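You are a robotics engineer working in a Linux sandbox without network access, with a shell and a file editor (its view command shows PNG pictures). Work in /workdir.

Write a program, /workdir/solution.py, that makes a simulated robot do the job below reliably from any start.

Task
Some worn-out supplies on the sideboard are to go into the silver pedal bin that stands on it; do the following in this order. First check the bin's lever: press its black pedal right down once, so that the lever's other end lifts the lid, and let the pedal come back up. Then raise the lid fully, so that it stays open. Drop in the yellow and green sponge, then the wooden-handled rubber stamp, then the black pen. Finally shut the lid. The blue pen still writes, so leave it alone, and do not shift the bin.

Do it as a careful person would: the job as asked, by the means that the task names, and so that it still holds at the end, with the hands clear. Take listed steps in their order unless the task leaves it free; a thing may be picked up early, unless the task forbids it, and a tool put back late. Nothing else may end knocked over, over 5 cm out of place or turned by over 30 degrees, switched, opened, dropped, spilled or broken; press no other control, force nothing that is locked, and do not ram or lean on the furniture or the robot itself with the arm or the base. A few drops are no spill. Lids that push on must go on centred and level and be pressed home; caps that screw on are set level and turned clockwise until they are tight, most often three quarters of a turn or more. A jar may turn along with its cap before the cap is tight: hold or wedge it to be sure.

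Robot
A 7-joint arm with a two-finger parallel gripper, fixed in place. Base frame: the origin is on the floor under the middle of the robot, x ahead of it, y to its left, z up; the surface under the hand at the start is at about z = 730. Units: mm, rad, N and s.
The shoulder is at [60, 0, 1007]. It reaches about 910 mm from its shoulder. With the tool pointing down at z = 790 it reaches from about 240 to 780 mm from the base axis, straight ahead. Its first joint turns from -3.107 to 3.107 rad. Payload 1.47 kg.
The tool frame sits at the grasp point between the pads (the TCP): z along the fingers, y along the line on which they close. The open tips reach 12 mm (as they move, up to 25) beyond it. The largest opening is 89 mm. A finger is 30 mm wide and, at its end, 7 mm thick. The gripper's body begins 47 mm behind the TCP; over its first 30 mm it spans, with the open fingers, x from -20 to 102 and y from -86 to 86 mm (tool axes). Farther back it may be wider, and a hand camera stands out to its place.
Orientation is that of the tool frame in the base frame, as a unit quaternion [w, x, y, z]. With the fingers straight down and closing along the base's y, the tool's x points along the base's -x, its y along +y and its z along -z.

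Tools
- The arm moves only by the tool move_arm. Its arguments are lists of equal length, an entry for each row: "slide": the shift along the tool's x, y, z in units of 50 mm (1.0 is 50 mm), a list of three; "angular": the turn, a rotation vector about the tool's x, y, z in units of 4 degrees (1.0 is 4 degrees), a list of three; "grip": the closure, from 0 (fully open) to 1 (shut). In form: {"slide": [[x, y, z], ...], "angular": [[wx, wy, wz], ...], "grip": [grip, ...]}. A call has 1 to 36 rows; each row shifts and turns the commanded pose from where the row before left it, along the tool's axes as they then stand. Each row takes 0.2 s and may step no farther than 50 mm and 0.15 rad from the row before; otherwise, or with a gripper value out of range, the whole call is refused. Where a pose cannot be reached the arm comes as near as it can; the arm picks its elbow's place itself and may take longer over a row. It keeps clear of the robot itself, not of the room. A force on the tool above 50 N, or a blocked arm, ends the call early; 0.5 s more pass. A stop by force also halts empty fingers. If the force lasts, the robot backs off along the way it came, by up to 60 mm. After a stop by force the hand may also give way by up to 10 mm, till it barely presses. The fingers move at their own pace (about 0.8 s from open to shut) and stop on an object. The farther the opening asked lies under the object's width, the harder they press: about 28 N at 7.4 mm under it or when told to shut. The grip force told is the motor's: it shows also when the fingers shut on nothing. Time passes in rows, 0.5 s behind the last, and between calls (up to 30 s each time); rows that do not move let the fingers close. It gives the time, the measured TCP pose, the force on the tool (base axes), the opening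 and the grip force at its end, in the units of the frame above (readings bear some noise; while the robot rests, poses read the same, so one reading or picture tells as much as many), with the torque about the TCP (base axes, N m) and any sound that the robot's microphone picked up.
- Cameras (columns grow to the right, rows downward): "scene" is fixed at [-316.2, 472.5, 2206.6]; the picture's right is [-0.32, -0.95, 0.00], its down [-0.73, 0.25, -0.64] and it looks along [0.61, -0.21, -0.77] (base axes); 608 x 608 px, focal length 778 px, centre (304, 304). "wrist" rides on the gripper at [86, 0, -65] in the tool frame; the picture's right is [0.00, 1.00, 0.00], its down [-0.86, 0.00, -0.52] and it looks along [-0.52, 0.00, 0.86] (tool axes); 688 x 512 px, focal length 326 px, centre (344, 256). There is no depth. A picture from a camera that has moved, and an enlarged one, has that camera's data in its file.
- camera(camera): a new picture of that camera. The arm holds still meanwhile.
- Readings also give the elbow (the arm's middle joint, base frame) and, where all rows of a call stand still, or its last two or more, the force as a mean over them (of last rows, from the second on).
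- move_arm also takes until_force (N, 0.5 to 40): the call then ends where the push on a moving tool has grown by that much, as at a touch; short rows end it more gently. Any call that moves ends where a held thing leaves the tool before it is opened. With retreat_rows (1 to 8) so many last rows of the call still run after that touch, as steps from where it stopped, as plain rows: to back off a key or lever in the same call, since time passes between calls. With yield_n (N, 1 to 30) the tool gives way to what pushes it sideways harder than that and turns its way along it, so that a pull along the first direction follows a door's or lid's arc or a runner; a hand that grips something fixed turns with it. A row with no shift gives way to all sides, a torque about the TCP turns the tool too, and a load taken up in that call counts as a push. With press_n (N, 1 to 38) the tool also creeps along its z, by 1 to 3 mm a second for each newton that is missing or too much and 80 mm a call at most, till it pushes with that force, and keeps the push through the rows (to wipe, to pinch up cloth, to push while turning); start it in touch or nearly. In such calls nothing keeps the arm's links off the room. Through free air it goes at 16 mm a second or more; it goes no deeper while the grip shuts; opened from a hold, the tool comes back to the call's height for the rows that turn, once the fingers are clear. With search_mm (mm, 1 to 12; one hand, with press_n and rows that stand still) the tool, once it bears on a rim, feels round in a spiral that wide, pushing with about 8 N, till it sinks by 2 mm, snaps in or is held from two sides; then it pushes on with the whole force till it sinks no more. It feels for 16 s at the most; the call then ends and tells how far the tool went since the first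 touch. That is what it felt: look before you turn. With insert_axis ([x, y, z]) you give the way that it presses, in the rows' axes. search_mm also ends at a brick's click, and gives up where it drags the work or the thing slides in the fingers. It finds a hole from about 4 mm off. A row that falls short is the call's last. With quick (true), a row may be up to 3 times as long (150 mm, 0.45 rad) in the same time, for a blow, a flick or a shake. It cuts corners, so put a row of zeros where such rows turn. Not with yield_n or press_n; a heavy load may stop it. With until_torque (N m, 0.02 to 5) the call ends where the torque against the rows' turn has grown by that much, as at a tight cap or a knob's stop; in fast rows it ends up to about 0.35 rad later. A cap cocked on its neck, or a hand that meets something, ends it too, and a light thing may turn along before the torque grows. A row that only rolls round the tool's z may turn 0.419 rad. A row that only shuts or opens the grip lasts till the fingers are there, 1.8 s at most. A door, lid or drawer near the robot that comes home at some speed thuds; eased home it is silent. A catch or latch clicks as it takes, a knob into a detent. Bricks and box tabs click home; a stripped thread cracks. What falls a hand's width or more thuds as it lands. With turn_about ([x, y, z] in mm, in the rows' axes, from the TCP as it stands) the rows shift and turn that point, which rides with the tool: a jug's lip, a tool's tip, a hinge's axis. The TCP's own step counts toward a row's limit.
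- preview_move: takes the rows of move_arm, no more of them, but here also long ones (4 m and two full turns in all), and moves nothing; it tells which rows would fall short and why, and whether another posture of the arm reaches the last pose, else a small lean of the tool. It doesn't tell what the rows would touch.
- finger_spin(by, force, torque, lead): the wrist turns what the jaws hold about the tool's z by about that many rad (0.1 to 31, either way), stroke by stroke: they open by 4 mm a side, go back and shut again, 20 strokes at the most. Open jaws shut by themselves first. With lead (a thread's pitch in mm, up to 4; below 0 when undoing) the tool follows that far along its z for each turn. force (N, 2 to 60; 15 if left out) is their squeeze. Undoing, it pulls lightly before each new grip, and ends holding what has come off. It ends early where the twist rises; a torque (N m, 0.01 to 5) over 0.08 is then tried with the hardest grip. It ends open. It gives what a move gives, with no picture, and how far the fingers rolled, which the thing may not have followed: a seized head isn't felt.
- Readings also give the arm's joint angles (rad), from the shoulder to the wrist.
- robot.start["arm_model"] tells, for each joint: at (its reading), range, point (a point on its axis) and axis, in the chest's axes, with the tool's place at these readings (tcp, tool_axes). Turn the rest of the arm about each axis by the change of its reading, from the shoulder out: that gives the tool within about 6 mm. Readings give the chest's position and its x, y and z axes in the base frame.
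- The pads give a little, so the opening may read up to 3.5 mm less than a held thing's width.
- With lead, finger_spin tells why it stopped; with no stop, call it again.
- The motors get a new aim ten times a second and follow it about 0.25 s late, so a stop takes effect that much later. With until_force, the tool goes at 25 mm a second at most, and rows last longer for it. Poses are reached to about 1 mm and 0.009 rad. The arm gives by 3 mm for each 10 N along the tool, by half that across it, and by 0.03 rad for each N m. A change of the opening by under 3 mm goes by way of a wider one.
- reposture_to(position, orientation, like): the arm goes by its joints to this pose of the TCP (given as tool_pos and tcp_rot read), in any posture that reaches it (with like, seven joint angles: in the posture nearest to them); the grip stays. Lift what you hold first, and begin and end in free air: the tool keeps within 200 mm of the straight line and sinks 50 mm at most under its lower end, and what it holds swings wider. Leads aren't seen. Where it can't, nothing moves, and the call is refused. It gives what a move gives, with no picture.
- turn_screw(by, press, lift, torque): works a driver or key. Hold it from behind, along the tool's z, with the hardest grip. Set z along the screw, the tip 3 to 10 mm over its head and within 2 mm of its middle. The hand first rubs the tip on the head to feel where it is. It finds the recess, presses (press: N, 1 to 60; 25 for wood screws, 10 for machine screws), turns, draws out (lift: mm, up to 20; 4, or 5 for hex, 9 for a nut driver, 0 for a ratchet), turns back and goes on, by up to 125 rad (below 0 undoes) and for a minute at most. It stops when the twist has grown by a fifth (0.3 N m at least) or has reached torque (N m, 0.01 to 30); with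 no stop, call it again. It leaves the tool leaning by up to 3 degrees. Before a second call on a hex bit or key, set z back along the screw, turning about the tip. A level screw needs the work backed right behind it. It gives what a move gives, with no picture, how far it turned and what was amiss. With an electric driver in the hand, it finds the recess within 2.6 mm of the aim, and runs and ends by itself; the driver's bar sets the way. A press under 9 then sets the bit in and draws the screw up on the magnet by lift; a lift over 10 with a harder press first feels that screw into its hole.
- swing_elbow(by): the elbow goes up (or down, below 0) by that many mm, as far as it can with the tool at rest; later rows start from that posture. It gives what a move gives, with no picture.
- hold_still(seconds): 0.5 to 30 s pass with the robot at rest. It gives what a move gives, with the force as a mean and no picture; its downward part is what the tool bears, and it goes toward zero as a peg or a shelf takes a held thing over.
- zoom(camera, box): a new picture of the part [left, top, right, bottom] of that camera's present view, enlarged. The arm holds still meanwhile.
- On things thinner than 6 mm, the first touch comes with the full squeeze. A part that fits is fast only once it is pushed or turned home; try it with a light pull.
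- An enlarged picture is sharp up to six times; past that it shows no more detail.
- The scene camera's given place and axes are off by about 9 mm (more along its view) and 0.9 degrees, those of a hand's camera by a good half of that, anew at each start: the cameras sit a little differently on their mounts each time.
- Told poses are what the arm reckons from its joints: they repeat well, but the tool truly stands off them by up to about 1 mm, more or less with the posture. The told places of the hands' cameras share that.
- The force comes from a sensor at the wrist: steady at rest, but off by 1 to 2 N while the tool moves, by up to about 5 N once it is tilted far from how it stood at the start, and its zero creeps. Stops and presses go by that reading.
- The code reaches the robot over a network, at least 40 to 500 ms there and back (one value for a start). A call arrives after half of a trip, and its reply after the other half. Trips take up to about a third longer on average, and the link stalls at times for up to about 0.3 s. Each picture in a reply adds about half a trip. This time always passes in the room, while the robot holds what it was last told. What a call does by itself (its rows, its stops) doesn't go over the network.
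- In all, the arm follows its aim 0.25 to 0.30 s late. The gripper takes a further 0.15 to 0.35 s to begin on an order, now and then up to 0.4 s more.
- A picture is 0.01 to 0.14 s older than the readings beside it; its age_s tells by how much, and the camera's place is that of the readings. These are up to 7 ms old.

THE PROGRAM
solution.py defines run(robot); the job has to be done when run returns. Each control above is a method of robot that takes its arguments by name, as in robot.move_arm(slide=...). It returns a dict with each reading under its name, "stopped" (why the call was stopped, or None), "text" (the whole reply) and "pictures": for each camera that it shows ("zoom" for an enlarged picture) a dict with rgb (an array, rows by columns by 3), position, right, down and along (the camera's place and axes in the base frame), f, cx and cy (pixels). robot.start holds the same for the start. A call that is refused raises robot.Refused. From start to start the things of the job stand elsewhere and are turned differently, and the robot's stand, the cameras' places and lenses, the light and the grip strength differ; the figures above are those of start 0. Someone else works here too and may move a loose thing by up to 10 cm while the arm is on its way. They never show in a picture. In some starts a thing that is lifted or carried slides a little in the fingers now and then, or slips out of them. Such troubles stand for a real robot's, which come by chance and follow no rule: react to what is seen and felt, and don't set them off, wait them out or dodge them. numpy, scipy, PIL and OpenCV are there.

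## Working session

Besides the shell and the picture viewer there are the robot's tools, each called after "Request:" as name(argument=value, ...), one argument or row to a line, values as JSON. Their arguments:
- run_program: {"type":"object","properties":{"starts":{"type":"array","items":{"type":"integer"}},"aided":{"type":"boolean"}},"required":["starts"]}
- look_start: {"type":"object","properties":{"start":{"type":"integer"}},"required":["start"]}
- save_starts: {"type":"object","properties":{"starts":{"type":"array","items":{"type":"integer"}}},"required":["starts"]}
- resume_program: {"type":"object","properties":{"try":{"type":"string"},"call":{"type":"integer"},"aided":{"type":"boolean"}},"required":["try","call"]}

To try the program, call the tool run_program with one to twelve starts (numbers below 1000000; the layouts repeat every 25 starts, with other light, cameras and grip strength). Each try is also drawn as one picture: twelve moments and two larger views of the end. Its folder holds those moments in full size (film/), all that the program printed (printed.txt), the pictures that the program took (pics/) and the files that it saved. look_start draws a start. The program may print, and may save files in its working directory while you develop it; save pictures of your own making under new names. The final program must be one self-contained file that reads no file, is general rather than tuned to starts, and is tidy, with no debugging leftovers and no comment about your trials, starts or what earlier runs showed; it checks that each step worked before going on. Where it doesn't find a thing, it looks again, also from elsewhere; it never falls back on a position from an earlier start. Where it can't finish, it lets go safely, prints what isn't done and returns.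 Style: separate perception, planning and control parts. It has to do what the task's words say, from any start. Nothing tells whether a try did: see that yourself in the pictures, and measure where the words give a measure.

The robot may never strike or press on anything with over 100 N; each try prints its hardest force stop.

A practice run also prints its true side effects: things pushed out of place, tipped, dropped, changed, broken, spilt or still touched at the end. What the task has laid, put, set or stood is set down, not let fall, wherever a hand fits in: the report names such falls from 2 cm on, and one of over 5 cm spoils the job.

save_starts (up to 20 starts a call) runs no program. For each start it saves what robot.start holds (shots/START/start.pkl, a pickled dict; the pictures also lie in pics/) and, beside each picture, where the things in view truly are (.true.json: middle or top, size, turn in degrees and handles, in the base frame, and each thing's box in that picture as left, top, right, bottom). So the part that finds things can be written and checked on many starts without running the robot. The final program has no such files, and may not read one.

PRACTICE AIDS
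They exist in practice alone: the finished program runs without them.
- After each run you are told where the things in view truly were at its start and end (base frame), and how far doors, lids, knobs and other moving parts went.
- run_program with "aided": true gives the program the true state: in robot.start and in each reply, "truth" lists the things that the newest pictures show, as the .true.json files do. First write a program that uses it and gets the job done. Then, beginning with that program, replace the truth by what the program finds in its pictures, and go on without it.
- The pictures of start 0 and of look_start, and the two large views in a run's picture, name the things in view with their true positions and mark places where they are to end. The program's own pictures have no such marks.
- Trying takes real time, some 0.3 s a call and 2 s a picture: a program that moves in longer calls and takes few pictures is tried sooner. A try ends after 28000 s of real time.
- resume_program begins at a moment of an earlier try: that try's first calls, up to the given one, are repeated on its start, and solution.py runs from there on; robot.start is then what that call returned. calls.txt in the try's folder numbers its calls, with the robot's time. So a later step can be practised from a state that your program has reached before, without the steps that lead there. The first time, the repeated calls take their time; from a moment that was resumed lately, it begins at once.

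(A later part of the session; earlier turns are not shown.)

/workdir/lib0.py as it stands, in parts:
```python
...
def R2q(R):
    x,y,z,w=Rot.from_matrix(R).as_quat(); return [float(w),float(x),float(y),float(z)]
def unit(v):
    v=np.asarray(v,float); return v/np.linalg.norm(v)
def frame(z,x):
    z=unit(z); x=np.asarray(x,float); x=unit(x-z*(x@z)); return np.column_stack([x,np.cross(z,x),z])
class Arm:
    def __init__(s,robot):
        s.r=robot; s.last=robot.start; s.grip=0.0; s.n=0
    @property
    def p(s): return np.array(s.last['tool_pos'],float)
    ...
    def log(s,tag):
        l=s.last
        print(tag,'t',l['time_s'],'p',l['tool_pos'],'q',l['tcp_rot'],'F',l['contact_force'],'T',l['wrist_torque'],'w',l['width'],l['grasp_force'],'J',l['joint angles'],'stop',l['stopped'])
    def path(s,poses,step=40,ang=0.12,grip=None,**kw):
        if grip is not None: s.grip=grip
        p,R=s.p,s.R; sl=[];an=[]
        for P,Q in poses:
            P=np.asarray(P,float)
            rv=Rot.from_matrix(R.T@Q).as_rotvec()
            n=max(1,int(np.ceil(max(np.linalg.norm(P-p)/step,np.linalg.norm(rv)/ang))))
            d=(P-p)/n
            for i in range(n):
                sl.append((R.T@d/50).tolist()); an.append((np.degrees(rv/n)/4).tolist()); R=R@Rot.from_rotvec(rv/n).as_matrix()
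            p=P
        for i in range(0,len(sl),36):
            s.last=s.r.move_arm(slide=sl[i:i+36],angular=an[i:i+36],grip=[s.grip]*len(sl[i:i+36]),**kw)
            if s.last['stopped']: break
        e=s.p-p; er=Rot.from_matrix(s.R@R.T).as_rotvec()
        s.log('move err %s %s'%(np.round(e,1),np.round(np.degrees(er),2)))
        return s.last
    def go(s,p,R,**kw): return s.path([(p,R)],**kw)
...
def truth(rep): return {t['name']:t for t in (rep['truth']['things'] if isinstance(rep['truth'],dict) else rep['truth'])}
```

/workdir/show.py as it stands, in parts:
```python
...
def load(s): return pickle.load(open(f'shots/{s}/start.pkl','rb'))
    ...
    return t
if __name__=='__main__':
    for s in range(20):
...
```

```bash
cd /workdir; ls -R runs/003_start0; cat runs/003_start0/calls.txt | cut -c1-200; head -c 2500 runs/003_start0/printed.txt
```

```text
runs/003_start0:
calls.txt
film
film.png
pics
printed.txt
solution.py

runs/003_start0/film:
00_0s.png
01_0s.png
02_6s.png
03_6s.png
04_6s.png
05_9s.png
06_9s.png
07_15s.png
08_15s.png
09_15s.png
10_15s.png
11_15s.png

runs/003_start0/pics:
000_scene.json
000_scene.png
000_wrist.json
000_wrist.png
001_zoom.json
001_zoom.png
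003_wrist.json
003_wrist.png
007_wrist.json
007_wrist.png
009_wrist.json
009_wrist.png
010_scene.json
010_scene.png
012_wrist.json
012_wrist.png
1 0.2 s zoom
2 3.1 s move_arm
3 3.4 s camera
4 4.5 s move_arm
5 6.1 s move_arm
6 6.3 s camera
7 8.1 s move_arm
8 8.4 s camera
9 8.8 s camera
10 10.9 s move_arm
11 11.2 s camera
12 12.9 s move_arm
13 14.7 s move_arm
dict_keys(['stopped', 'text', 'time_s', 'tool_pos', 'tcp_rot', 'contact_force', 'wrist_torque', 'width', 'grasp_force', 'joint angles', 'elbow', 'chest position', 'chest axes', 'truth', 'pictures', 'arm_model'])
[{'name': 'pedal', 'centre': [390.0, 300.0, 769.0], 'handles': [[387.0, 300.0, 774.0]], 'moves': 'turns', 'axis': [0.0, -1.0, 0.0], 'pivot': [635.0, 300.0, 766.0], 'now': -0.0, 'shut_open': [0.0, 6.0]}, {'name': 'pedal bin lid', 'centre': [539.0, 300.0, 1093.0], 'handles': [[403.0, 300.0, 1081.0]], 'moves': 'turns', 'axis': [0.0, 1.0, 0.0], 'pivot': [665.0, 300.0, 1079.0], 'now': -0.0, 'shut_open': [0.0, 94.0]}, {'name': 'sponge', 'centre': [410.0, 90.0, 746.0], 'corners': [[365.0, 120.0, 759.0], [365.0, 60.0, 733.0], [455.0, 60.0, 733.0], [455.0, 120.0, 733.0]], 'top_z': 762.0}, {'name': 'pedal bin', 'centre': [540.0, 300.0, 902.0], 'size': [250.0, 250.0, 345.0], 'yaw': -90.0, 'tilt': 0, 'foot_top_z': [730.0, 1075.0]}, {'name': 'rubber stamp', 'centre': [550.0, 90.0, 769.0], 'size': [62.0, 32.0, 78.0], 'yaw': 90.0, 'tilt': 0, 'foot_top_z': [730.0, 808.0], 'handles': [[550.0, 90.0, 791.0]]}, {'name': 'pen', 'centre': [391.0, 475.0, 735.0], 'size': [142.0, 12.0, 10.0], 'yaw': 90.0, 'tilt': 0, 'foot_top_z': [730.0, 740.0]}]
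dict_keys(['stopped', 'text', '2.92 times; it has an f, cx and cy of its own', 'truth', 'pictures']) 2.92 times; it has an f, cx and cy of its own
move err [0.1 0.5 0. ] [ 0.14 -0.1  -0.08] t 3.1 p [330.1, 300.5, 1200.0] q [0.261, 0.001, 0.965, 0.001] F [-0.2, 0.1, 0.5] T [-0.03, 0.01, 0.0] w 88.7 0.0 J [1.431, -0.45, -0.227, 1.922, -0.593, 1.471, -1.92] stop None
time_s: 3.1
tool_pos: [330.1, 300.5, 1200.0]
tcp_rot: [0.261, 0.001, 0.965, 0.001]
contact_force: [-0.2, 0.1, 0.5]
wrist_torque: [-0.03, 0.01, 0.0]
width: 88.7
grasp_force: 0.0
joint angles: [1.431, -0.45, -0.227, 1.922, -0.593, 1.471, -1.92]
elbow: [60.1, -82.1, 1293.0]
joints allow a turn about the tool's z of: [5.411, -1.222]
chest position: [0.2, 0.0, 1007.1]
chest axes: [[1.0, 0.0, 0.0], [0.0, 1.0, 0.0], [0.0, 0.0, 1.0]]
dict_keys(['stopped', 'text', 'time_s', 'tool_pos', 'tcp_rot', 'contact_force', 'wrist_torque', 'width', 'grasp_force', 'joint angles', 'elbow', "joints allow a turn about the tool's z of", 'chest position', 'chest axes', 'truth', 'pictures']) dict_keys([])
move err [-0.4 -0.9  0. ] [ 0.14 -0.1  -0.08] t 4.5 p [329.6, 299.1, 1200.0] q [0.261, 0.001, 0.965, 0.001] F [0.1, 0.2, 0.2] T [-0.03, 0.03, -0.01] w 88.7 0.0 J [1.431, -0.454, -0.227, 1.925, -0
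```

View /workdir/runs/003_start0/film.png

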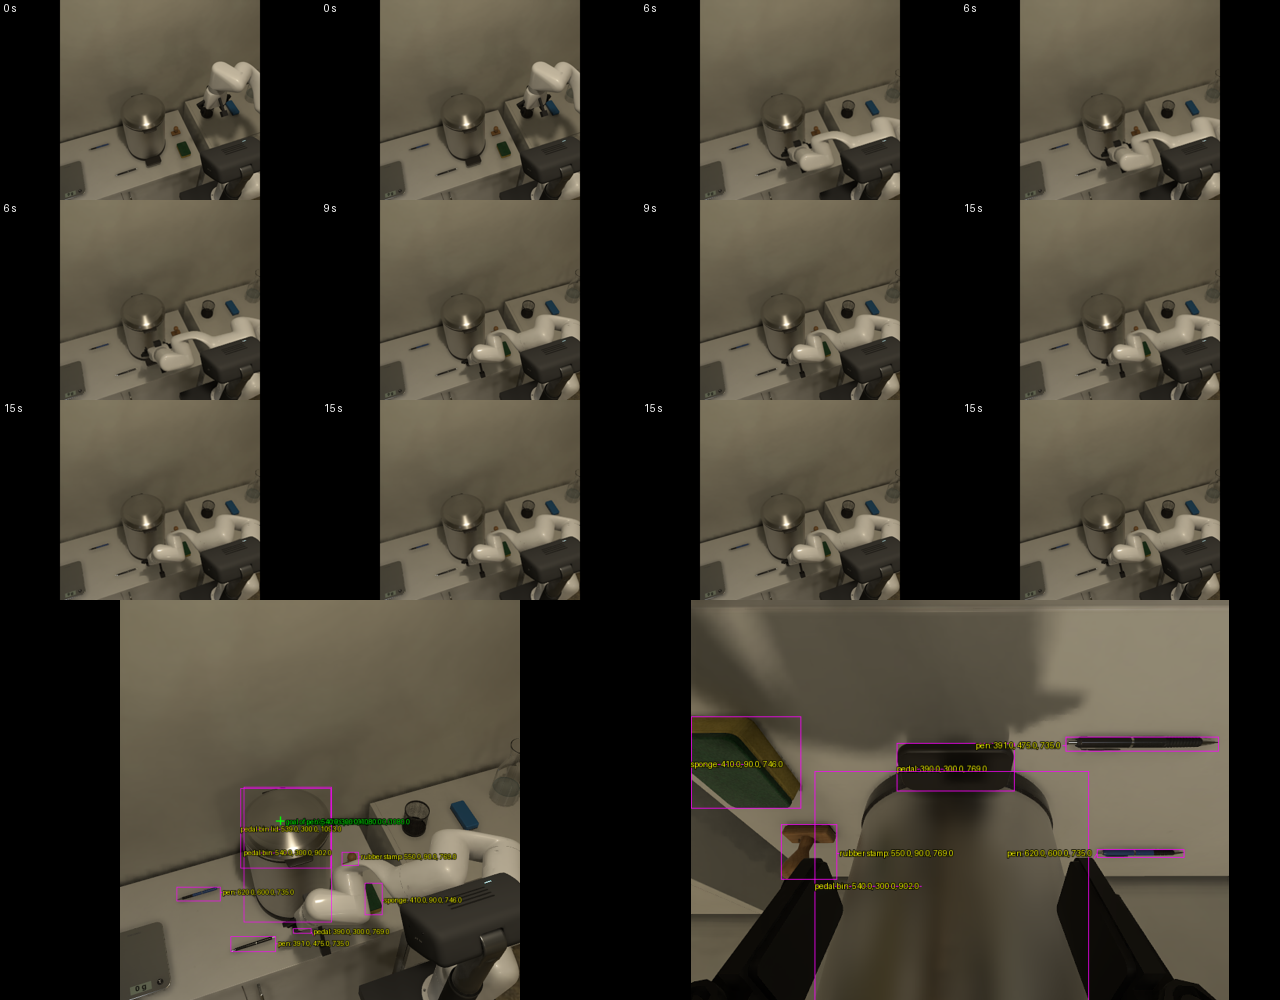

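```bash
cd /workdir; cat > mos.py <<'E'
import sys, cv2, numpy as np
def mosaic(files,out,cols=3,w=688,h=512,gain=1.0):
    ims=[]
    for f in files:
        im=cv2.imread(f) if isinstance(f,str) else f
        s=min(w/im.shape[1],h/im.shape[0]); im=cv2.resize(im,None,fx=s,fy=s,interpolation=cv2.INTER_AREA if s<1 else cv2.INTER_CUBIC)
        im=np.clip(255*(im/255.)**(1/gain),0,255).astype(np.uint8)
        c=np.zeros((h,w,3),np.uint8); c[:im.shape[0],:im.shape[1]]=im[:h,:w]
        if isinstance(f,str): cv2.putText(c,f.split('/')[-1][:-4],(5,20),0,0.6,(0,255,255),1)
        ims.append(c)
    while len(ims)%cols: ims.append(np.zeros((h,w,3),np.uint8))
    cv2.imwrite(out,np.vstack([np.hstack(ims[i:i+cols]) for i in range(0,len(ims),cols)]))
if __name__=='__main__':
    import argparse
    ap=argparse.ArgumentParser(); ap.add_argument('files',nargs='+'); ap.add_argument('-c',type=int,default=3); ap.add_argument('-w',type=int,default=688); ap.add_argument('-H',type=int,default=512); ap.add_argument('-g',type=float,default=1.3); ap.add_argument('-o',default='my/m.png')
    a=ap.parse_args(); mosaic(a.files,a.o,a.c,a.w,a.H,a.g)
E
python3 mos.py runs/003_start0/pics/{001_zoom,003_wrist,007_wrist,009_wrist,010_scene,012_wrist}.png
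```

```text
(no output)
```

View /workdir/my/m.png

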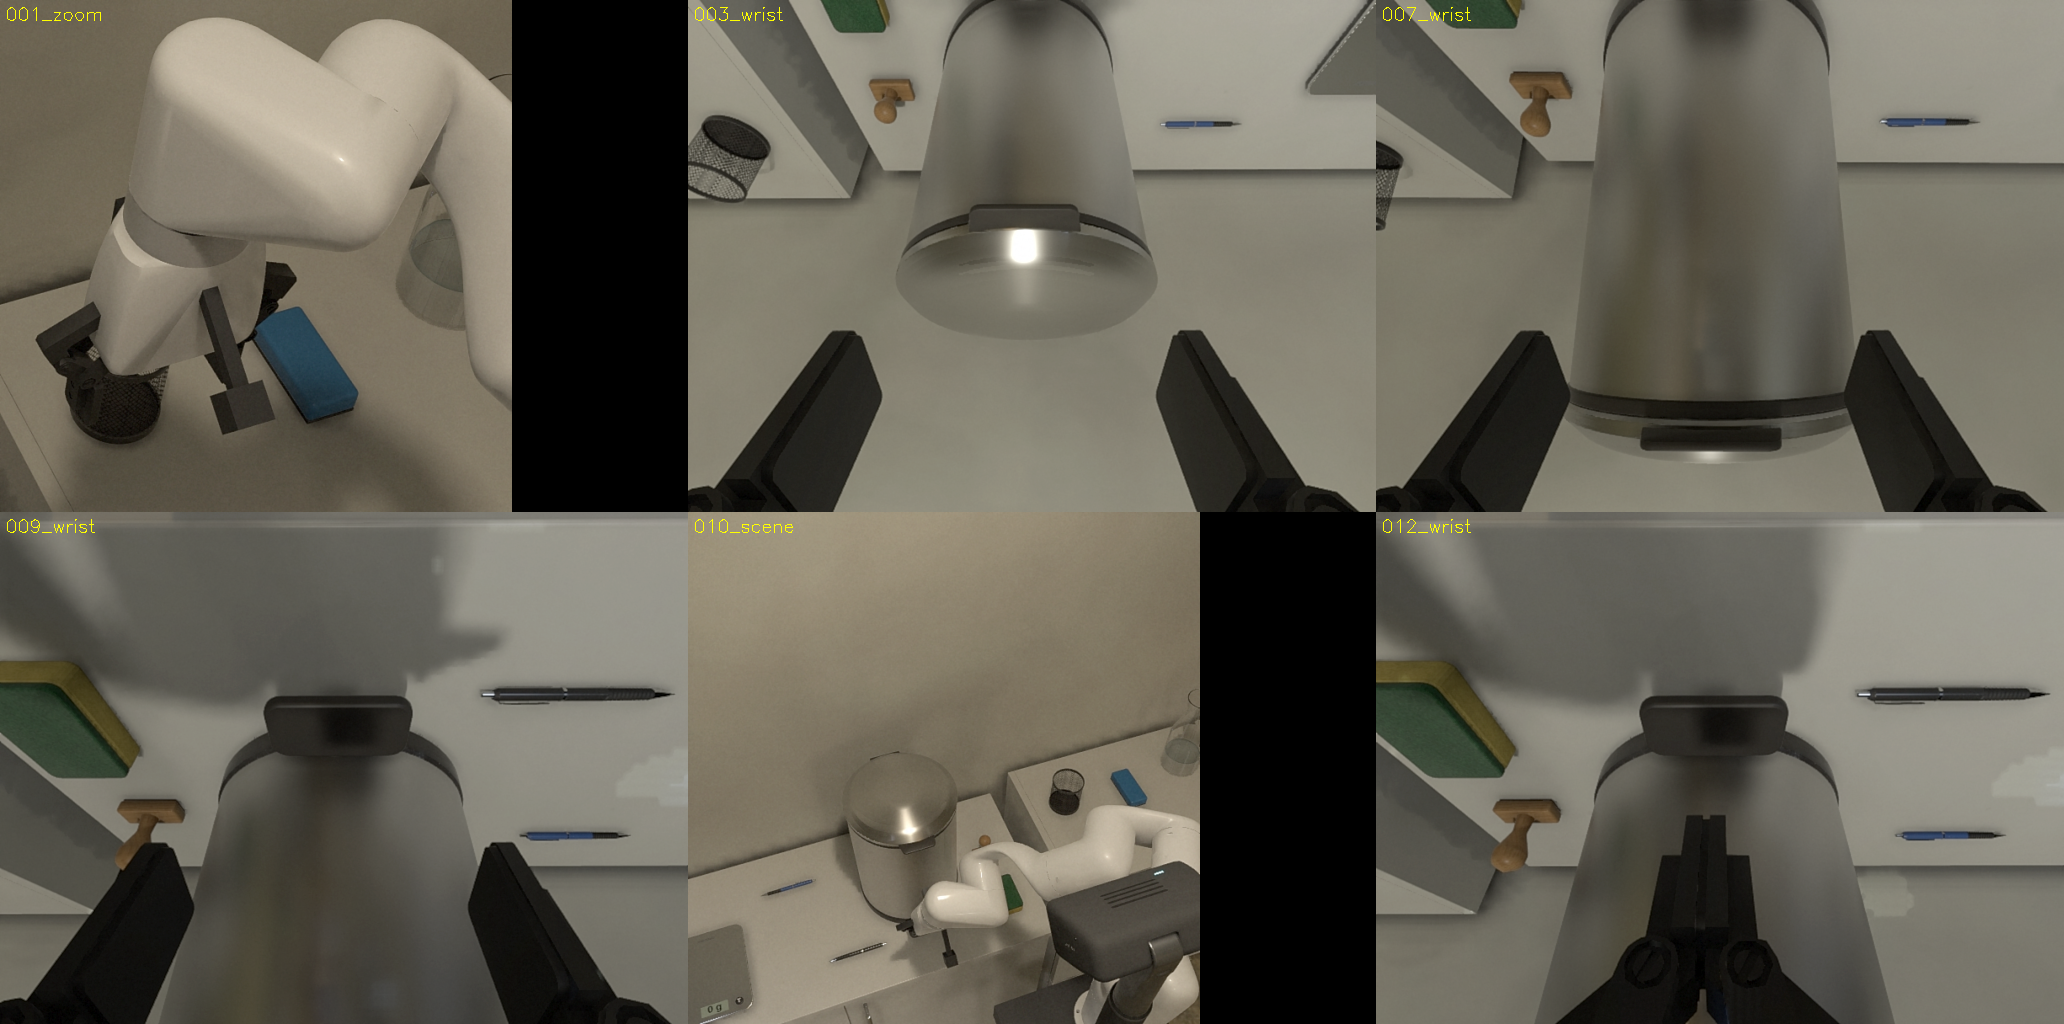

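```bash
cd /workdir; cat > geo.py <<'E'
import json, numpy as np, cv2
def cam(path):
    c=json.load(open(path+'.json')); c={k:(np.array(v) if isinstance(v,list) else v) for k,v in c.items()}; c['rgb']=cv2.imread(path+'.png')[:,:,::-1].copy(); return c
def ray(c,u,v): return c['along']+c['right']*(u-c['cx'])/c['f']+c['down']*(v-c['cy'])/c['f']
def atz(c,u,v,z):
    d=ray(c,u,v); return c['position']+d*(z-c['position'][2])/d[2]
def proj(c,P):
    d=np.asarray(P,float)-c['position']; z=d@c['along']; return np.stack([c['cx']+c['f']*(d@c['right'])/z,c['cy']+c['f']*(d@c['down'])/z],-1)
def tri(*obs):
    A=np.zeros((3,3));b=np.zeros(3)
    for c,u,v in obs:
        d=ray(c,u,v); d/=np.linalg.norm(d); M=np.eye(3)-np.outer(d,d); A+=M; b+=M@c['position']
    return np.linalg.solve(A,b).round(1)
E
python3 -c "
from geo import *
P='runs/003_start0/pics/'
c0=cam(P+'000_wrist');c3=cam(P+'003_wrist');c7=cam(P+'007_wrist');c9=cam(P+'009_wrist')
print('tab', atz(c3,283,207,1081),atz(c3,389,207,1081),atz(c3,282,230,1085),atz(c3,392,230,1085), tri((c3,283,209),(c7,265,446)),tri((c3,390,209),(c7,405,446)))
print('pedal', atz(c9,265,188,770),atz(c9,411,188,770),atz(c9,274,243,774),atz(c9,405,243,774))
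print('board', atz(c0,339,91,730),atz(c0,341,315,730),atz(c0,680,91,730))
print('cab back-left top corner',tri((c0,316,338),(c3,163,198),(c7,137,197),(c9,103,401)))
print('cab', atz(c0,303,120,870),atz(c0,20,120,870))
print('cup',tri((c0,244,312),(c3,28,182)))
print('wall', atz(c3,600,180,730))
a=cv2.resize(c3['rgb'][180:300,260:420,::-1],None,fx=5,fy=5,interpolation=cv2.INTER_CUBIC);b=cv2.resize(c7['rgb'][370:490,255:415,::-1],None,fx=5,fy=5,interpolation=cv2.INTER_CUBIC)
cv2.imwrite('my/m.png',np.clip(np.hstack([a,b])*1.6,0,255))
"
```

```text
tab [ 395.38630892  260.243042   1081.        ] [ 395.27774957  330.17195439 1081.        ] [ 416.88149508  256.37651445 1085.        ] [ 416.74684849  334.65496989 1085.        ] [ 389.8  261.7 1086.8] [ 390.2  330.2 1086.4]
pedal [361.42291694 249.2452123  770.        ] [361.17433888 341.23092788 770.        ] [410.4217533  247.14940134 774.        ] [410.0519067  344.21982465 774.        ]
board [281.32301716  -5.2418315  730.        ] [736.07541904  -3.8841771  730.        ] [280.75126179 521.850511   730.        ]
cab back-left top corner [731.6 -55.2 804.1]
cab [302.55262737 -46.94650712 870.        ] [ 302.99054976 -391.66812649  870.        ]
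cup [ 586.2 -157.6  892.4]
wall [760.89909636 853.48495474 730.        ][ WARN:0@0.083] global loadsave.cpp:1063 imwrite_ Unsupported depth image for selected encoder is fallbacked to CV_8U.
```

View /workdir/my/m.png

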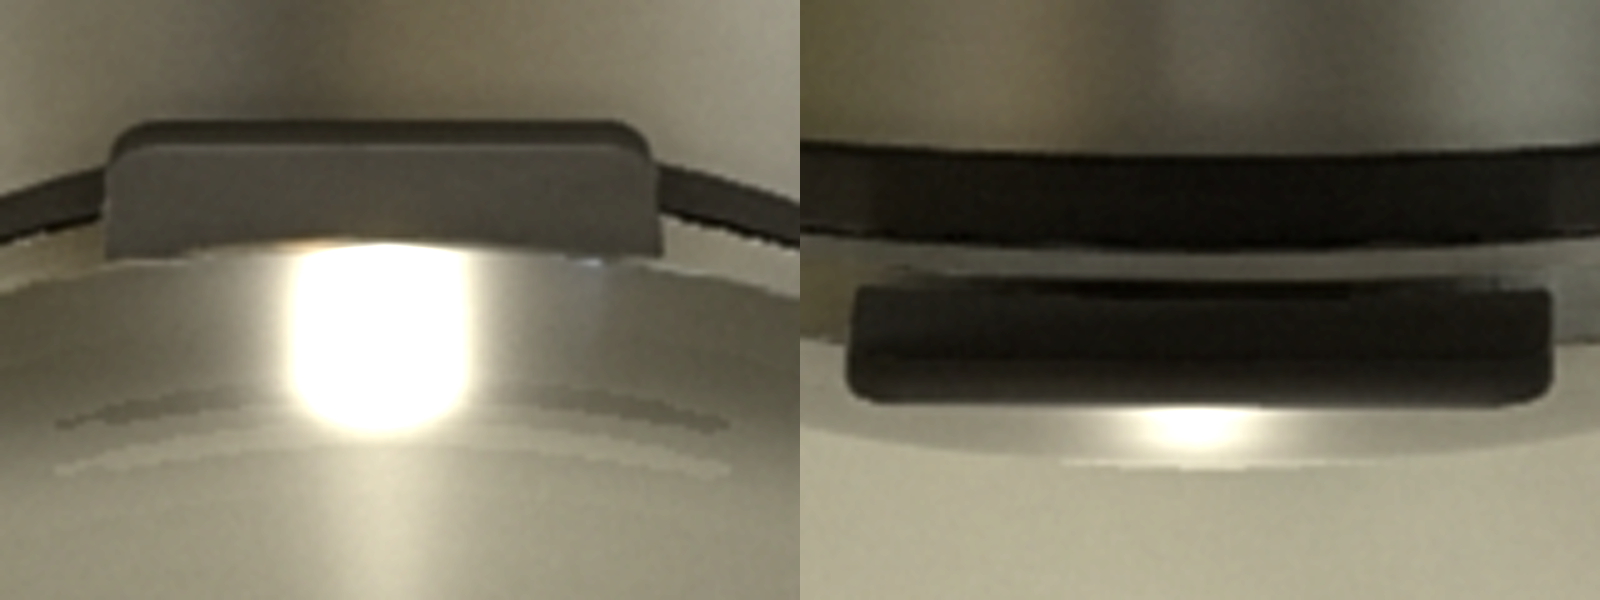

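```bash
cd /workdir; cat > ex2.py <<'E'
def run(robot):
    a=Arm(robot); T=truth(robot.start)
    c=np.array(T['pedal bin']['centre']); h=np.array(T['pedal']['handles'][0]); f=unit([h[0]-c[0],h[1]-c[1],0]); up=np.array([0,0,1.])
    t=np.radians(22)
    R=frame(-up*np.cos(t)-f*np.sin(t),f)
    tip=h+f*5
    P=lambda tip: tip-R[:,2]*25
    a.go(P(tip+f*80+up*420),R,grip=1.0)
    a.go(P(tip+f*20+up*60),R)
    a.go(P(tip+up*8),R)
    robot.camera(camera='wrist')
    for i in range(22):
        a.go(P(tip+up*(6-2*i)),R)
        r=robot.hold_still(seconds=0.5); a.last=r
        rr=robot.camera(camera='scene') if i%3==0 else None
        print('   dz',6-2*i,'tipz',a.p[2]+R[2,2]*25,'F',r['contact_force'], {k:v['now'] for k,v in truth(rr).items() if 'now' in v} if rr else '', [l for l in r['text'].split('\n') if 'sound' in l or 'hear' in l])
        if r['contact_force'][2]>25: break
    robot.camera(camera='wrist'); robot.camera(camera='scene')
    a.go(P(tip+up*8),R,step=4); print(a.last['text'])
    a.go(P(tip+f*20+up*60),R)
    print(robot.preview_move(slide=[[0,0,-2],[0,0,-20]],angular=[[0,0,0]]*2,grip=[1,1]))
    r=robot.camera(camera='scene'); print(truth(r))
E
cat lib0.py ex2.py > solution.py
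```

```text
(no output)
```

Request:
run_program(
  starts=[16],
  aided=true,
)

```text
start 16: the program ran to its end; ended at 51 s after 57 calls; force stops 0; side effects: none; picture: runs/004_start16/film.png
truly, at the start (base frame, mm): pedal middle [629.0, 148.0, 769.0], turned to -0.0 degrees (shut 0.0, open 6.0); pedal bin lid middle [735.0, 43.0, 1093.0], turned to -0.0 degrees (shut 0.0, open 94.0); sponge middle [495.0, -14.0, 746.0]; pedal bin middle [735.0, 42.0, 902.0], turned -135.0 degrees; rubber stamp middle [594.0, -113.0, 769.0], turned 45.0 degrees; pen middle [754.0, 271.0, 735.0], turned 45.0 degrees
truly, at the end (base frame, mm): pedal middle [632.0, 150.0, 769.0], turned to -0.0 degrees (shut 0.0, open 6.0); pedal bin lid middle [736.0, 43.0, 1093.0], turned to -0.0 degrees (shut 0.0, open 94.0); sponge middle [495.0, -14.0, 746.0]; pedal bin middle [737.0, 42.0, 902.0], turned -136.0 degrees; rubber stamp middle [594.0, -113.0, 769.0], turned 45.0 degrees; pen middle [754.0, 271.0, 735.0], turned 45.0 degrees; pen middle [1004.0, 198.0, 735.0], turned 45.0 degrees
truly, parts that move: pedal turns from 0 (shut) to 6 (open) degrees: -0 at the start, -0 to 6.5 on the way, -0 at the end; pedal bin lid turns from 0 (shut) to 94 (open) degrees: -0 at the start, -0 to 68.3 on the way, -0 at the end; right sideboard door turns from 0 (shut) to 108 (open) degrees: 0 at the start, 0 to 0 on the way, 0 at the end
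aches the last pose from here)', 'would fall short': 'row 2 (row 2: the arm is stretched; short by 659.0 mm and 0.0 rad; no clear posture reaches the last pose from here)', 'truth': [{'name': 'pedal', 'centre': [632.0, 150.0, 769.0], 'handles': [[630.0, 152.0, 774.0]], 'moves': 'turns', 'axis': [-0.72, -0.69, 0.0], 'pivot': [803.0, -26.0, 766.0], 'now': -0.0, 'shut_open': [0.0, 6.0]}, {'name': 'pedal bin lid', 'centre': [736.0, 43.0, 1093.0], 'handles': [[641.0, 141.0, 1081.0]], 'moves': 'turns', 'axis': [0.72, 0.69, 0.0], 'pivot': [823.0, -48.0, 1079.0], 'now': -0.0, 'shut_open': [0.0, 94.0]}, {'name': 'sponge', 'centre': [495.0, -14.0, 746.0], 'corners': [[484.0, 39.0, 759.0], [442.0, -4.0, 733.0], [506.0, -67.0, 733.0], [548.0, -25.0, 733.0]], 'top_z': 762.0}, {'name': 'pedal bin', 'centre': [737.0, 42.0, 902.0], 'size': [250.0, 250.0, 345.0], 'yaw': -136.0, 'tilt': 0, 'foot_top_z': [730.0, 1075.0]}, {'name': 'rubber stamp', 'centre': [594.0, -113.0, 769.0], 'size': [62.0, 32.0, 78.0], 'yaw': 45.0, 'tilt': 0, 'foot_top_z': [730.0, 808.0], 'handles': [[594.0, -113.0, 791.0]]}, {'name': 'pen', 'centre': [754.0, 271.0, 735.0], 'size': [142.0, 12.0, 10.0], 'yaw': 45.0, 'tilt': 0, 'foot_top_z': [730.0, 740.0]}, {'name': 'pen', 'centre': [1004.0, 198.0, 735.0], 'size': [142.0, 12.0, 10.0], 'yaw': 45.0, 'tilt': 0, 'foot_top_z': [730.0, 740.0]}], 'pictures': {}}
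{'pedal': {'name': 'pedal', 'centre': [632.0, 150.0, 769.0], 'handles': [[630.0, 152.0, 774.0]], 'moves': 'turns', 'axis': [-0.72, -0.69, 0.0], 'pivot': [803.0, -26.0, 766.0], 'now': -0.0, 'shut_open': [0.0, 6.0]}, 'pedal bin lid': {'name': 'pedal bin lid', 'centre': [736.0, 43.0, 1093.0], 'handles': [[641.0, 141.0, 1081.0]], 'moves': 'turns', 'axis': [0.72, 0.69, 0.0], 'pivot': [823.0, -48.0, 1079.0], 'now': -0.0, 'shut_open': [0.0, 94.0]}, 'sponge': {'name': 'sponge', 'centre': [495.0, -14.0, 746.0], 'corners': [[484.0, 39.0, 759.0], [442.0, -4.0, 733.0], [506.0, -67.0, 733.0], [548.0, -25.0, 733.0]], 'top_z': 762.0}, 'pedal bin': {'name': 'pedal bin', 'centre': [737.0, 42.0, 902.0], 'size': [250.0, 250.0, 345.0], 'yaw': -136.0, 'tilt': 0, 'foot_top_z': [730.0, 1075.0]}, 'rubber stamp': {'name': 'rubber stamp', 'centre': [594.0, -113.0, 769.0], 'size': [62.0, 32.0, 78.0], 'yaw': 45.0, 'tilt': 0, 'foot_top_z': [730.0, 808.0], 'handles': [[594.0, -113.0, 791.0]]}, 'pen': {'name': 'pen', 'centre': [1004.0, 198.0, 735.0], 'size': [142.0, 12.0, 10.0], 'yaw': 45.0, 'tilt': 0, 'foot_top_z': [730.0, 740.0]}}
```

```bash
cd /workdir; grep -v "^move err" runs/004_start16/printed.txt | cut -c1-260 | head -40; grep "^move err" runs/004_start16/printed.txt | cut -c1-260 | sed -n '1,3p;12p;22,30p'; ls runs/004_start16/pics | grep png | tr '\n' ' '
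```

```text
   dz 6 tipz 780.3204036358303 F [1.2, -1.1, -0.5] {'pedal': -0.0, 'pedal bin lid': -0.0, 'right sideboard door': 0.0} []
   dz 4 tipz 779.0204036358303 F [0.7, -1.3, 2.1]  []
   dz 2 tipz 778.9204036358303 F [-2.2, -2.2, 7.7]  []
   dz 0 tipz 776.8204036358303 F [-4.2, -1.2, 12.5] {'pedal': 0.4, 'pedal bin lid': 4.4, 'right sideboard door': 0.0} []
   dz -2 tipz 771.6204036358303 F [-3.6, -1.5, 11.9]  []
   dz -4 tipz 770.5204036358303 F [-1.5, -1.6, 11.5]  []
   dz -6 tipz 767.4204036358303 F [-1.0, -1.6, 11.0] {'pedal': 2.4, 'pedal bin lid': 25.7, 'right sideboard door': 0.0} []
   dz -8 tipz 766.2204036358303 F [0.3, -0.7, 10.7]  []
   dz -10 tipz 763.5204036358303 F [-0.4, 0.6, 10.1]  []
   dz -12 tipz 762.5204036358303 F [1.9, 0.1, 9.8] {'pedal': 3.5, 'pedal bin lid': 36.7, 'right sideboard door': 0.0} []
   dz -14 tipz 760.4204036358303 F [3.5, 1.1, 9.2]  []
   dz -16 tipz 757.4204036358303 F [4.1, 1.4, 8.3]  []
   dz -18 tipz 755.1204036358303 F [4.7, 1.5, 7.6] {'pedal': 5.0, 'pedal bin lid': 52.9, 'right sideboard door': 0.0} []
   dz -20 tipz 754.2204036358303 F [4.3, 1.3, 7.1]  []
   dz -22 tipz 751.2204036358303 F [4.2, 0.4, 6.0]  []
   dz -24 tipz 749.1204036358303 F [3.1, -0.1, 4.9] {'pedal': 6.4, 'pedal bin lid': 66.9, 'right sideboard door': 0.0} []
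   dz -26 tipz 748.5204036358303 F [-0.4, -2.5, 8.5]  []
   dz -28 tipz 748.3204036358303 F [-3.8, -3.4, 12.8]  []
   dz -30 tipz 748.1204036358303 F [-5.2, -3.7, 18.7] {'pedal': 6.5, 'pedal bin lid': 68.3, 'right sideboard door': 0.0} []
   dz -32 tipz 748.2204036358303 F [-7.0, -4.6, 28.6]  []
time_s: 49.8
tool_pos: [613.7, 161.7, 790.7]
tcp_rot: [0.175, 0.374, 0.907, -0.078]
contact_force: [-2.2, -1.7, 7.1]
wrist_torque: [0.16, 0.25, 0.02]
width: 0.0
grasp_force: 14.9
joint angles: [1.026, 0.66, -0.702, 1.948, 0.075, 0.543, -1.96]
elbow: [198.1, 163.0, 1214.1]
joints allow a turn about the tool's z of: [5.585, -1.571]
chest position: [-0.1, -0.2, 1006.8]
chest axes: [[1.0, 0.0, 0.0002], [0.0, 1.0, 0.0001], [-0.0002, -0.0001, 1.0]]
{'stopped': None, 'text': 'would fall short: row 2 (row 2: the arm is stretched; short by 659.0 mm and 0.0 rad; no clear posture reaches the last pose from here)', 'would fall short': 'row 2 (row 2: the arm is stretched; short by 659.0 mm and 0.0 rad; no clear
{'pedal': {'name': 'pedal', 'centre': [632.0, 150.0, 769.0], 'handles': [[630.0, 152.0, 774.0]], 'moves': 'turns', 'axis': [-0.72, -0.69, 0.0], 'pivot': [803.0, -26.0, 766.0], 'now': -0.0, 'shut_open': [0.0, 6.0]}, 'pedal bin lid': {'name': 'pedal bin lid', 'c
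move err [-0.7 -0.9  1.1] [-0.11  0.18 -0.07] t 3.0 p [559.9, 217.1, 1218.3] q [0.175, 0.378, 0.906, -0.075] F [1.3, -0.8, -0.5] T [0.1, 0.15, 0.0] w 0.0 17.4 J [1.15, 0.38, -0.862, 1.012, -0.063, 1.712, -2.014] stop None
move err [ 1.1  0.4 -0.5] [ 0.09 -0.15  0.11] t 5.7 p [603.9, 175.8, 856.7] q [0.177, 0.377, 0.906, -0.072] F [1.2, -0.9, -0.6] T [0.09, 0.15, -0.01] w 0.0 17.3 J [1.145, 0.524, -0.806, 1.946, 0.016, 0.677, -1.927] stop None
move err [0.5 2.2 0.2] [ 0.23 -0.06  0.27] t 7.5 p [617.4, 163.4, 805.4] q [0.176, 0.376, 0.907, -0.071] F [1.1, -0.8, -0.5] T [0.09, 0.12, -0.01] w 0.0 17.6 J [1.031, 0.632, -0.712, 1.939, 0.068, 0.562, -1.962] stop None
move err [ 0.7  0.4 -0.1] [-0.14  0.22  0.18] t 24.3 p [617.6, 161.6, 787.1] q [0.175, 0.376, 0.907, -0.075] F [-0.6, 0.3, 10.5] T [0.2, 0.22, -0.02] w 0.0 15.1 J [1.005, 0.668, -0.684, 1.937, 0.075, 0.534, -1.957] stop None
move err [ 0.8 -0.   4.1] [ 0.11 -0.16  0.01] t 43.9 p [617.7, 161.2, 771.3] q [0.177, 0.378, 0.906, -0.072] F [-5.6, -3.8, 19.3] T [0.11, 0.31, 0.03] w 0.0 14.9 J [1.002, 0.707, -0.677, 1.937, 0.115, 0.496, -1.97] stop None
move err [2.  0.8 6.2] [ 0.31 -0.38 -0.19] t 46.0 p [618.9, 162.0, 771.4] q [0.178, 0.38, 0.905, -0.07] F [-7.0, -4.6, 28.6] T [0.12, 0.43, 0.02] w 0.0 15.4 J [0.998, 0.709, -0.674, 1.936, 0.117, 0.492, -1.969] stop None
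move err [ -3.2   0.5 -14.5] [-0.49  0.36  0.33] t 49.8 p [613.7, 161.7, 790.7] q [0.175, 0.374, 0.907, -0.078] F [-2.2, -1.7, 7.1] T [0.16, 0.25, 0.02] w 0.0 14.9 J [1.026, 0.66, -0.702, 1.948, 0.075, 0.543, -1.96] stop None
move err [-0.3 -0.  -4.1] [-0.3   0.02 -0.07] t 50.9 p [602.5, 175.4, 853.1] q [0.177, 0.378, 0.906, -0.076] F [1.5, -1.1, -0.8] T [0.11, 0.17, -0.03] w 0.0 16.9 J [1.147, 0.531, -0.805, 1.951, 0.014, 0.672, -1.92] stop None
000_scene.png 000_wrist.png 005_wrist.png 008_scene.png 016_scene.png 024_scene.png 032_scene.png 040_scene.png 048_scene.png 056_scene.png 059_wrist.png 060_scene.png 064_scene.png 
```

```bash
cd /workdir; python3 - <<'E'
s=open('lib0.py').read()
s=s.replace("s.r=robot; s.last=robot.start; s.grip=0.0; s.n=0","s.r=robot; s.last=robot.start; s.grip=0.0; s.n=0; s.sync(); s.rec=[]\n    def sync(s): s.cp,s.cR=s.p,s.R")
s=s.replace("p,R=s.p,s.R; sl=[];an=[]","p,R=s.cp,s.cR; sl=[];an=[]; j0=s.last['joint angles']")
s=s.replace("        e=s.p-p;","        s.rec.append(dict(p0=s.cp,R0=s.cR,j0=j0,poses=poses,n=len(sl),j1=s.last['joint angles'],p1=s.p,R1=s.R))\n        s.cp,s.cR=p,R\n        if s.last['stopped']: s.sync()\n        e=s.p-p;")
open('lib0.py','w').write(s)
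E
cat > ex3.py <<'E'
def run(robot):
    a=Arm(robot); rng=np.random.default_rng(1)
    def rp():
        az=rng.uniform(-0.5,0.9); r=rng.uniform(380,640); z=rng.uniform(1200,1400)
        p=np.array([r*np.cos(az),r*np.sin(az),z]); p[0]=min(p[0],600)
        t=rng.uniform(0,0.9); ta=az+rng.uniform(-0.7,0.7)
        zz=np.array([np.sin(t)*np.cos(ta),np.sin(t)*np.sin(ta),-np.cos(t)])
        ya=az+rng.uniform(-0.8,0.8)
        return p,frame(zz,[-np.cos(ya),-np.sin(ya),0])
    p0,R0=a.p,a.R
    for i in range(14): a.go(*rp())
    a.go(p0,R0)
    a.last=robot.swing_elbow(by=100); a.log('swing'); print(a.last['text'])
    for i in range(10): a.go(*rp())
    a.go(p0,R0)
    a.last=robot.reposture_to(position=p0.tolist(),orientation=R2q(R0),like=[0,-0.8,0,1.7,0,2.3,-3.0]); a.log('rep'); a.sync(); print(a.last['text'])
    for i in range(10): a.go(*rp())
    a.go(p0,R0)
    pickle.dump(a.rec,open('rec.pkl','wb'))
E
cat lib0.py ex3.py > solution.py
```

```text
(no output)
```

Request:
run_program(
  starts=[0],
  aided=true,
)

```text
start 0: the program ran to its end; ended at 110 s after 39 calls; force stops 0; side effects: none; picture: runs/005_start0/film.png
truly, at the start (base frame, mm): pedal middle [390.0, 300.0, 769.0], turned to -0.0 degrees (shut 0.0, open 6.0); pedal bin lid middle [539.0, 300.0, 1093.0], turned to -0.0 degrees (shut 0.0, open 94.0); sponge middle [410.0, 90.0, 746.0]; pedal bin middle [540.0, 300.0, 902.0], turned -90.0 degrees; rubber stamp middle [550.0, 90.0, 769.0], turned 90.0 degrees; pen middle [391.0, 475.0, 735.0], turned 90.0 degrees
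truly, at the end (base frame, mm): pedal middle [390.0, 300.0, 769.0], turned to -0.0 degrees (shut 0.0, open 6.0); pedal bin lid middle [539.0, 300.0, 1093.0], turned to -0.0 degrees (shut 0.0, open 94.0); sponge middle [410.0, 90.0, 746.0]; pedal bin middle [540.0, 300.0, 902.0], turned -90.0 degrees; rubber stamp middle [550.0, 90.0, 769.0], turned 90.0 degrees; pen middle [391.0, 475.0, 735.0], turned 90.0 degrees
truly, parts that move: pedal turns from 0 (shut) to 6 (open) degrees: -0 at the start, -0 to -0 on the way, -0 at the end; pedal bin lid turns from 0 (shut) to 94 (open) degrees: -0 at the start, -0 to -0 on the way, -0 at the end
1.3] [ 0.22 -0.18  0.07] t 82.2 p [571.0, 121.2, 1260.3] q [0.301, 0.223, 0.913, 0.16] F [-0.7, 0.1, 0.9] T [-0.05, 0.01, -0.02] w 88.7 0.1 J [0.337, -0.274, -0.089, 1.785, -0.024, 0.934, -2.412] stop None
move err [0.2 1.  1.9] [ 0.08 -0.14 -0.03] t 86.2 p [319.6, 365.2, 1260.9] q [0.349, -0.588, 0.717, -0.132] F [-0.7, 0.0, 0.7] T [-0.02, -0.01, 0.0] w 88.7 0.1 J [1.805, -0.478, -0.382, 1.866, -0.859, 1.374, -3.061] stop None
move err [-32.4 102.6   2.3] [ 0.57 -0.08  8.43] t 89.3 p [436.2, -10.6, 1248.7] q [0.296, -0.367, 0.854, -0.22] F [-0.3, 0.4, 0.6] T [-0.05, 0.02, -0.01] w 88.7 0.0 J [2.192, -1.395, -0.316, 2.075, -1.616, 2.396, -3.06] stop None
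move err [-80.9  25.9 -11.8] [-0.86 -6.5   1.99] t 91.7 p [440.4, 231.3, 1292.5] q [0.176, -0.53, 0.826, -0.077] F [-0.5, 0.3, 0.3] T [-0.06, -0.05, -0.02] w 88.7 0.1 J [2.89, -0.988, -0.611, 1.299, -1.534, 2.4, -3.061] stop None
move err [-76.9  29.2   2.6] [-0.98 -6.62  1.55] t 95.0 p [523.1, -108.8, 1354.3] q [0.215, 0.193, 0.957, 0.037] F [0.1, 0.0, 0.4] T [0.0, 0.03, 0.0] w 88.7 0.0 J [2.292, -0.897, -0.511, 0.915, -1.726, 2.346, -2.445] stop None
move err [-64.2  24.2  -8.8] [-1.24 -6.8   1.56] t 97.0 p [446.5, 41.6, 1194.5] q [0.198, 0.147, 0.954, 0.17] F [-0.5, -0.1, 0.6] T [0.01, -0.01, 0.0] w 88.7 0.0 J [2.375, -1.621, -0.291, 1.979, -1.408, 2.332, -1.684] stop None
move err [-73.7  22.3 -23.7] [-1.1  -6.62  1.71] t 99.6 p [349.1, 280.0, 1218.2] q [0.428, -0.181, 0.875, -0.136] F [0.4, 0.8, 0.7] T [-0.07, 0.07, -0.08] w 88.7 0.0 J [2.681, -0.941, -0.667, 2.063, -1.527, 2.227, -1.955] stop None
move err [-91.8  18.9 -42.4] [-0.74 -6.65  1.65] t 102.4 p [187.3, 369.6, 1327.4] q [0.231, -0.515, 0.81, 0.16] F [-0.7, -0.4, 0.2] T [0.05, -0.05, -0.01] w 88.7 0.2 J [2.7, -0.773, -0.55, 1.593, -0.883, 1.765, -2.442] stop None
move err [-63.3  26.1  -0.6] [-0.71 -6.77  1.74] t 105.8 p [514.5, 30.6, 1204.7] q [0.255, -0.006, 0.966, -0.035] F [-0.7, 0.1, 0.4] T [-0.01, -0.06, 0.01] w 88.7 0.0 J [2.042, -1.203, -0.677, 1.845, -1.382, 2.007, -2.262] stop None
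move err [-70.5  22.7 -17.4] [-0.94 -6.78  1.78] t 108.2 p [344.9, -115.6, 1295.0] q [0.229, 0.064, 0.971, 0.029] F [-0.2, -0.4, 0.5] T [0.05, 0.01, 0.04] w 88.7 0.0 J [1.728, -1.225, -0.239, 1.658, -1.1, 2.346, -2.302] stop None
move err [-65.1  18.8 -30.1] [-1.15 -6.88  1.72] t 110.0 p [262.0, 22.6, 1199.4] q [0.06, -0.015, 0.998, -0.01] F [0.4, 0.2, 0.4] T [-0.02, 0.06, 0.0] w 88.7 0.0 J [1.789, -1.185, -0.346, 1.962, -0.595, 2.283, -1.922] stop None
```

```bash
cd /workdir; python3 - <<'E'
import re
for l in open('runs/005_start0/printed.txt'):
    l=l.rstrip()
    if l.startswith(('move','swing','rep')): print(re.sub(r' q \[.*? J',' J',l)[:190])
    elif not l.startswith(('chest','time','tool','tcp','contact','wrist','width','grasp','joint a')): print(l)
E
ls runs/005_start0
```

```text
move err [-0.9  0.6 -0.2] [-0.25  0.18 -0.16] t 2.3 p [599.1, 135.3, 1228.6] J [1.593, -0.511, -0.932, 1.864, -1.065, 1.023, -2.407] stop None
move err [ 19.5 -15.4  -7.3] [ 1.02 -4.76 -2.81] t 5.2 p [404.1, 282.3, 1302.6] J [3.061, -0.433, -1.625, 0.759, -0.658, 2.187, -2.829] stop None
move err [  7.1 -23.5   0.9] [ 1.07 -4.36 -2.41] t 8.8 p [591.7, -45.9, 1261.5] J [1.89, -0.565, -1.22, 1.309, -0.958, 1.688, -2.546] stop None
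move err [ 21.5  -7.8 -24.3] [ 2.41 -6.58 -9.12] t 10.8 p [459.4, -103.5, 1325.8] J [2.131, -0.984, -0.445, 1.194, -1.513, 2.468, -3.06] stop None
move err [  97.8 -275.8    2.9] [  6.87  -5.6  -39.76] t 13.8 p [474.5, 149.9, 1311.1] J [2.77, -0.948, -0.578, 1.183, -1.607, 2.463, -3.061] stop None
move err [-121.3 -212.4  -43.8] [  7.13  -5.54 -39.46] t 16.4 p [278.7, -121.9, 1280.9] J [2.168, -1.372, 0.201, 2.037, -1.381, 2.784, -2.529] stop None
move err [-330.1 -178.5  -84.9] [  7.01  -5.3  -39.91] t 19.2 p [137.0, -401.0, 1207.0] J [1.251, -1.382, -0.246, 1.318, -1.471, 2.763, -2.85] stop None
move err [ -97.5 -243.3  -35.1] [  6.79  -5.28 -39.53] t 22.0 p [326.0, -98.2, 1332.9] J [1.693, -1.108, -0.173, 1.634, -1.143, 2.354, -2.52] stop None
move err [-316.7 -221.6  -67.3] [  9.92  -5.34 -36.21] t 25.6 p [251.1, -392.9, 1269.4] J [1.0, -1.262, -0.478, 1.775, -1.501, 2.143, -3.058] stop None
move err [-241.7 -136.4  -58.7] [  9.71  -5.27 -36.22] t 28.5 p [148.7, -228.7, 1312.3] J [0.852, -1.546, -0.061, 1.883, -0.89, 2.023, -1.899] stop None
move err [-205.6 -134.1  -49.6] [  9.68  -5.64 -36.39] t 29.7 p [173.7, -178.4, 1279.5] J [0.824, -1.538, -0.105, 2.002, -0.752, 1.986, -1.642] stop None
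move err [-277.4 -218.2  -56.5] [ 10.06  -5.27 -36.09] t 32.5 p [258.1, -326.0, 1304.5] J [0.915, -1.183, -0.374, 1.904, -1.433, 2.084, -2.58] stop None
move err [  20.3 -199.6   20.2] [  9.88  -5.67 -36.45] t 36.8 p [377.9, 135.3, 1338.1] J [2.011, -0.559, -0.754, 1.148, -0.593, 2.135, -3.018] stop None
move err [  15.2 -283.5   31.5] [  9.81  -5.56 -36.33] t 40.6 p [498.2, 89.5, 1363.6] J [2.079, -0.435, -1.185, 0.925, -0.55, 1.901, -2.145] stop None
move err [-153.1 -100.7  -41.5] [  9.92  -5.83 -36.06] t 43.8 p [174.0, -96.9, 1188.0] J [1.127, -1.424, -0.251, 2.032, -0.424, 2.29, -1.761] stop None
swing t 45.9 p [174.0, -97.1, 1187.8] J [-0.15, -1.056, -0.269, 2.105, -0.07, 1.974, -2.838] stop None
elbow: [-170.2, 20.9, 1195.0]
move err [ -30.7 -159.1    1. ] [  9.96  -5.56 -36.21] t 48.1 p [281.5, 85.1, 1366.1] J [0.138, -0.543, 0.077, 1.346, 0.096, 2.026, -2.601] stop None
move err [ -62.3 -178.3   -5.3] [  9.95  -5.57 -35.84] t 49.7 p [318.3, 14.0, 1274.0] J [0.126, -0.602, -0.099, 1.693, 0.07, 1.895, -2.789] stop None
move err [-306.4 -177.9  -72.8] [ 10.13  -5.52 -36.09] t 52.8 p [204.9, -365.5, 1203.3] J [-0.241, -0.962, -0.677, 2.149, -0.354, 1.136, -2.737] stop None
move err [  15.1 -240.6   25.6] [  9.96  -5.51 -36.19] t 56.4 p [426.4, 116.0, 1387.7] J [0.138, -0.26, 0.091, 1.183, 0.087, 1.74, -2.431] stop None
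move err [  50.6 -144.8   20.7] [  9.9   -5.49 -35.96] t 59.3 p [328.0, 200.9, 1272.1] J [0.956, -0.478, -0.164, 1.648, -0.138, 1.73, -3.06] stop None
move err [ -60.6 -169.3   -5.7] [  9.71  -5.41 -35.9 ] t 62.1 p [306.7, 20.5, 1269.5] J [0.592, -1.016, -0.182, 2.053, -0.237, 1.552, -2.484] stop None
move err [-109.2 -297.1    0.6] [  9.75  -5.23 -36.06] t 64.1 p [458.5, -108.2, 1345.9] J [0.656, -0.347, -0.648, 1.3, -0.202, 1.67, -2.66] stop None
move err [-259.8 -120.9  -67.5] [  9.88  -5.41 -35.71] t 66.9 p [147.3, -267.8, 1189.3] J [0.183, -1.187, -0.517, 2.011, -0.634, 1.913, -2.691] stop None
move err [  70.9 -238.    40.8] [  9.74  -5.56 -36.14] t 71.0 p [450.1, 202.8, 1399.0] J [2.047, -0.777, -0.565, 1.531, -1.119, 1.585, -3.058] stop None
move err [ -47.  -221.1    6.1] [ 10.06  -5.71 -36.07] t 74.8 p [408.8, 7.9, 1221.5] J [1.428, -1.016, -0.478, 2.032, -0.942, 1.78, -1.539] stop None
move err [-153.7 -101.1  -41.6] [  9.8   -5.83 -36.17] t 77.0 p [173.4, -97.3, 1187.9] J [1.222, -1.445, -0.229, 2.021, -0.435, 2.33, -1.676] stop None
rep t 79.6 p [327.6, 3.3, 1229.4] J [0.367, -0.548, -0.192, 1.749, -0.11, 1.932, -2.978] stop None
elbow: [-37.9, -48.0, 1283.9]
move err [-0.5  0.3  1.3] [ 0.22 -0.18  0.07] t 82.2 p [571.0, 121.2, 1260.3] J [0.337, -0.274, -0.089, 1.785, -0.024, 0.934, -2.412] stop None
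move err [0.2 1.  1.9] [ 0.08 -0.14 -0.03] t 86.2 p [319.6, 365.2, 1260.9] J [1.805, -0.478, -0.382, 1.866, -0.859, 1.374, -3.061] stop None
move err [-32.4 102.6   2.3] [ 0.57 -0.08  8.43] t 89.3 p [436.2, -10.6, 1248.7] J [2.192, -1.395, -0.316, 2.075, -1.616, 2.396, -3.06] stop None
move err [-80.9  25.9 -11.8] [-0.86 -6.5   1.99] t 91.7 p [440.4, 231.3, 1292.5] J [2.89, -0.988, -0.611, 1.299, -1.534, 2.4, -3.061] stop None
move err [-76.9  29.2   2.6] [-0.98 -6.62  1.55] t 95.0 p [523.1, -108.8, 1354.3] J [2.292, -0.897, -0.511, 0.915, -1.726, 2.346, -2.445] stop None
move err [-64.2  24.2  -8.8] [-1.24 -6.8   1.56] t 97.0 p [446.5, 41.6, 1194.5] J [2.375, -1.621, -0.291, 1.979, -1.408, 2.332, -1.684] stop None
move err [-73.7  22.3 -23.7] [-1.1  -6.62  1.71] t 99.6 p [349.1, 280.0, 1218.2] J [2.681, -0.941, -0.667, 2.063, -1.527, 2.227, -1.955] stop None
move err [-91.8  18.9 -42.4] [-0.74 -6.65  1.65] t 102.4 p [187.3, 369.6, 1327.4] J [2.7, -0.773, -0.55, 1.593, -0.883, 1.765, -2.442] stop None
move err [-63.3  26.1  -0.6] [-0.71 -6.77  1.74] t 105.8 p [514.5, 30.6, 1204.7] J [2.042, -1.203, -0.677, 1.845, -1.382, 2.007, -2.262] stop None
move err [-70.5  22.7 -17.4] [-0.94 -6.78  1.78] t 108.2 p [344.9, -115.6, 1295.0] J [1.728, -1.225, -0.239, 1.658, -1.1, 2.346, -2.302] stop None
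move err [-65.1  18.8 -30.1] [-1.15 -6.88  1.72] t 110.0 p [262.0, 22.6, 1199.4] J [1.789, -1.185, -0.346, 1.962, -0.595, 2.283, -1.922] stop None
calls.txt
film
film.png
pics
printed.txt
rec.pkl
solution.py
```

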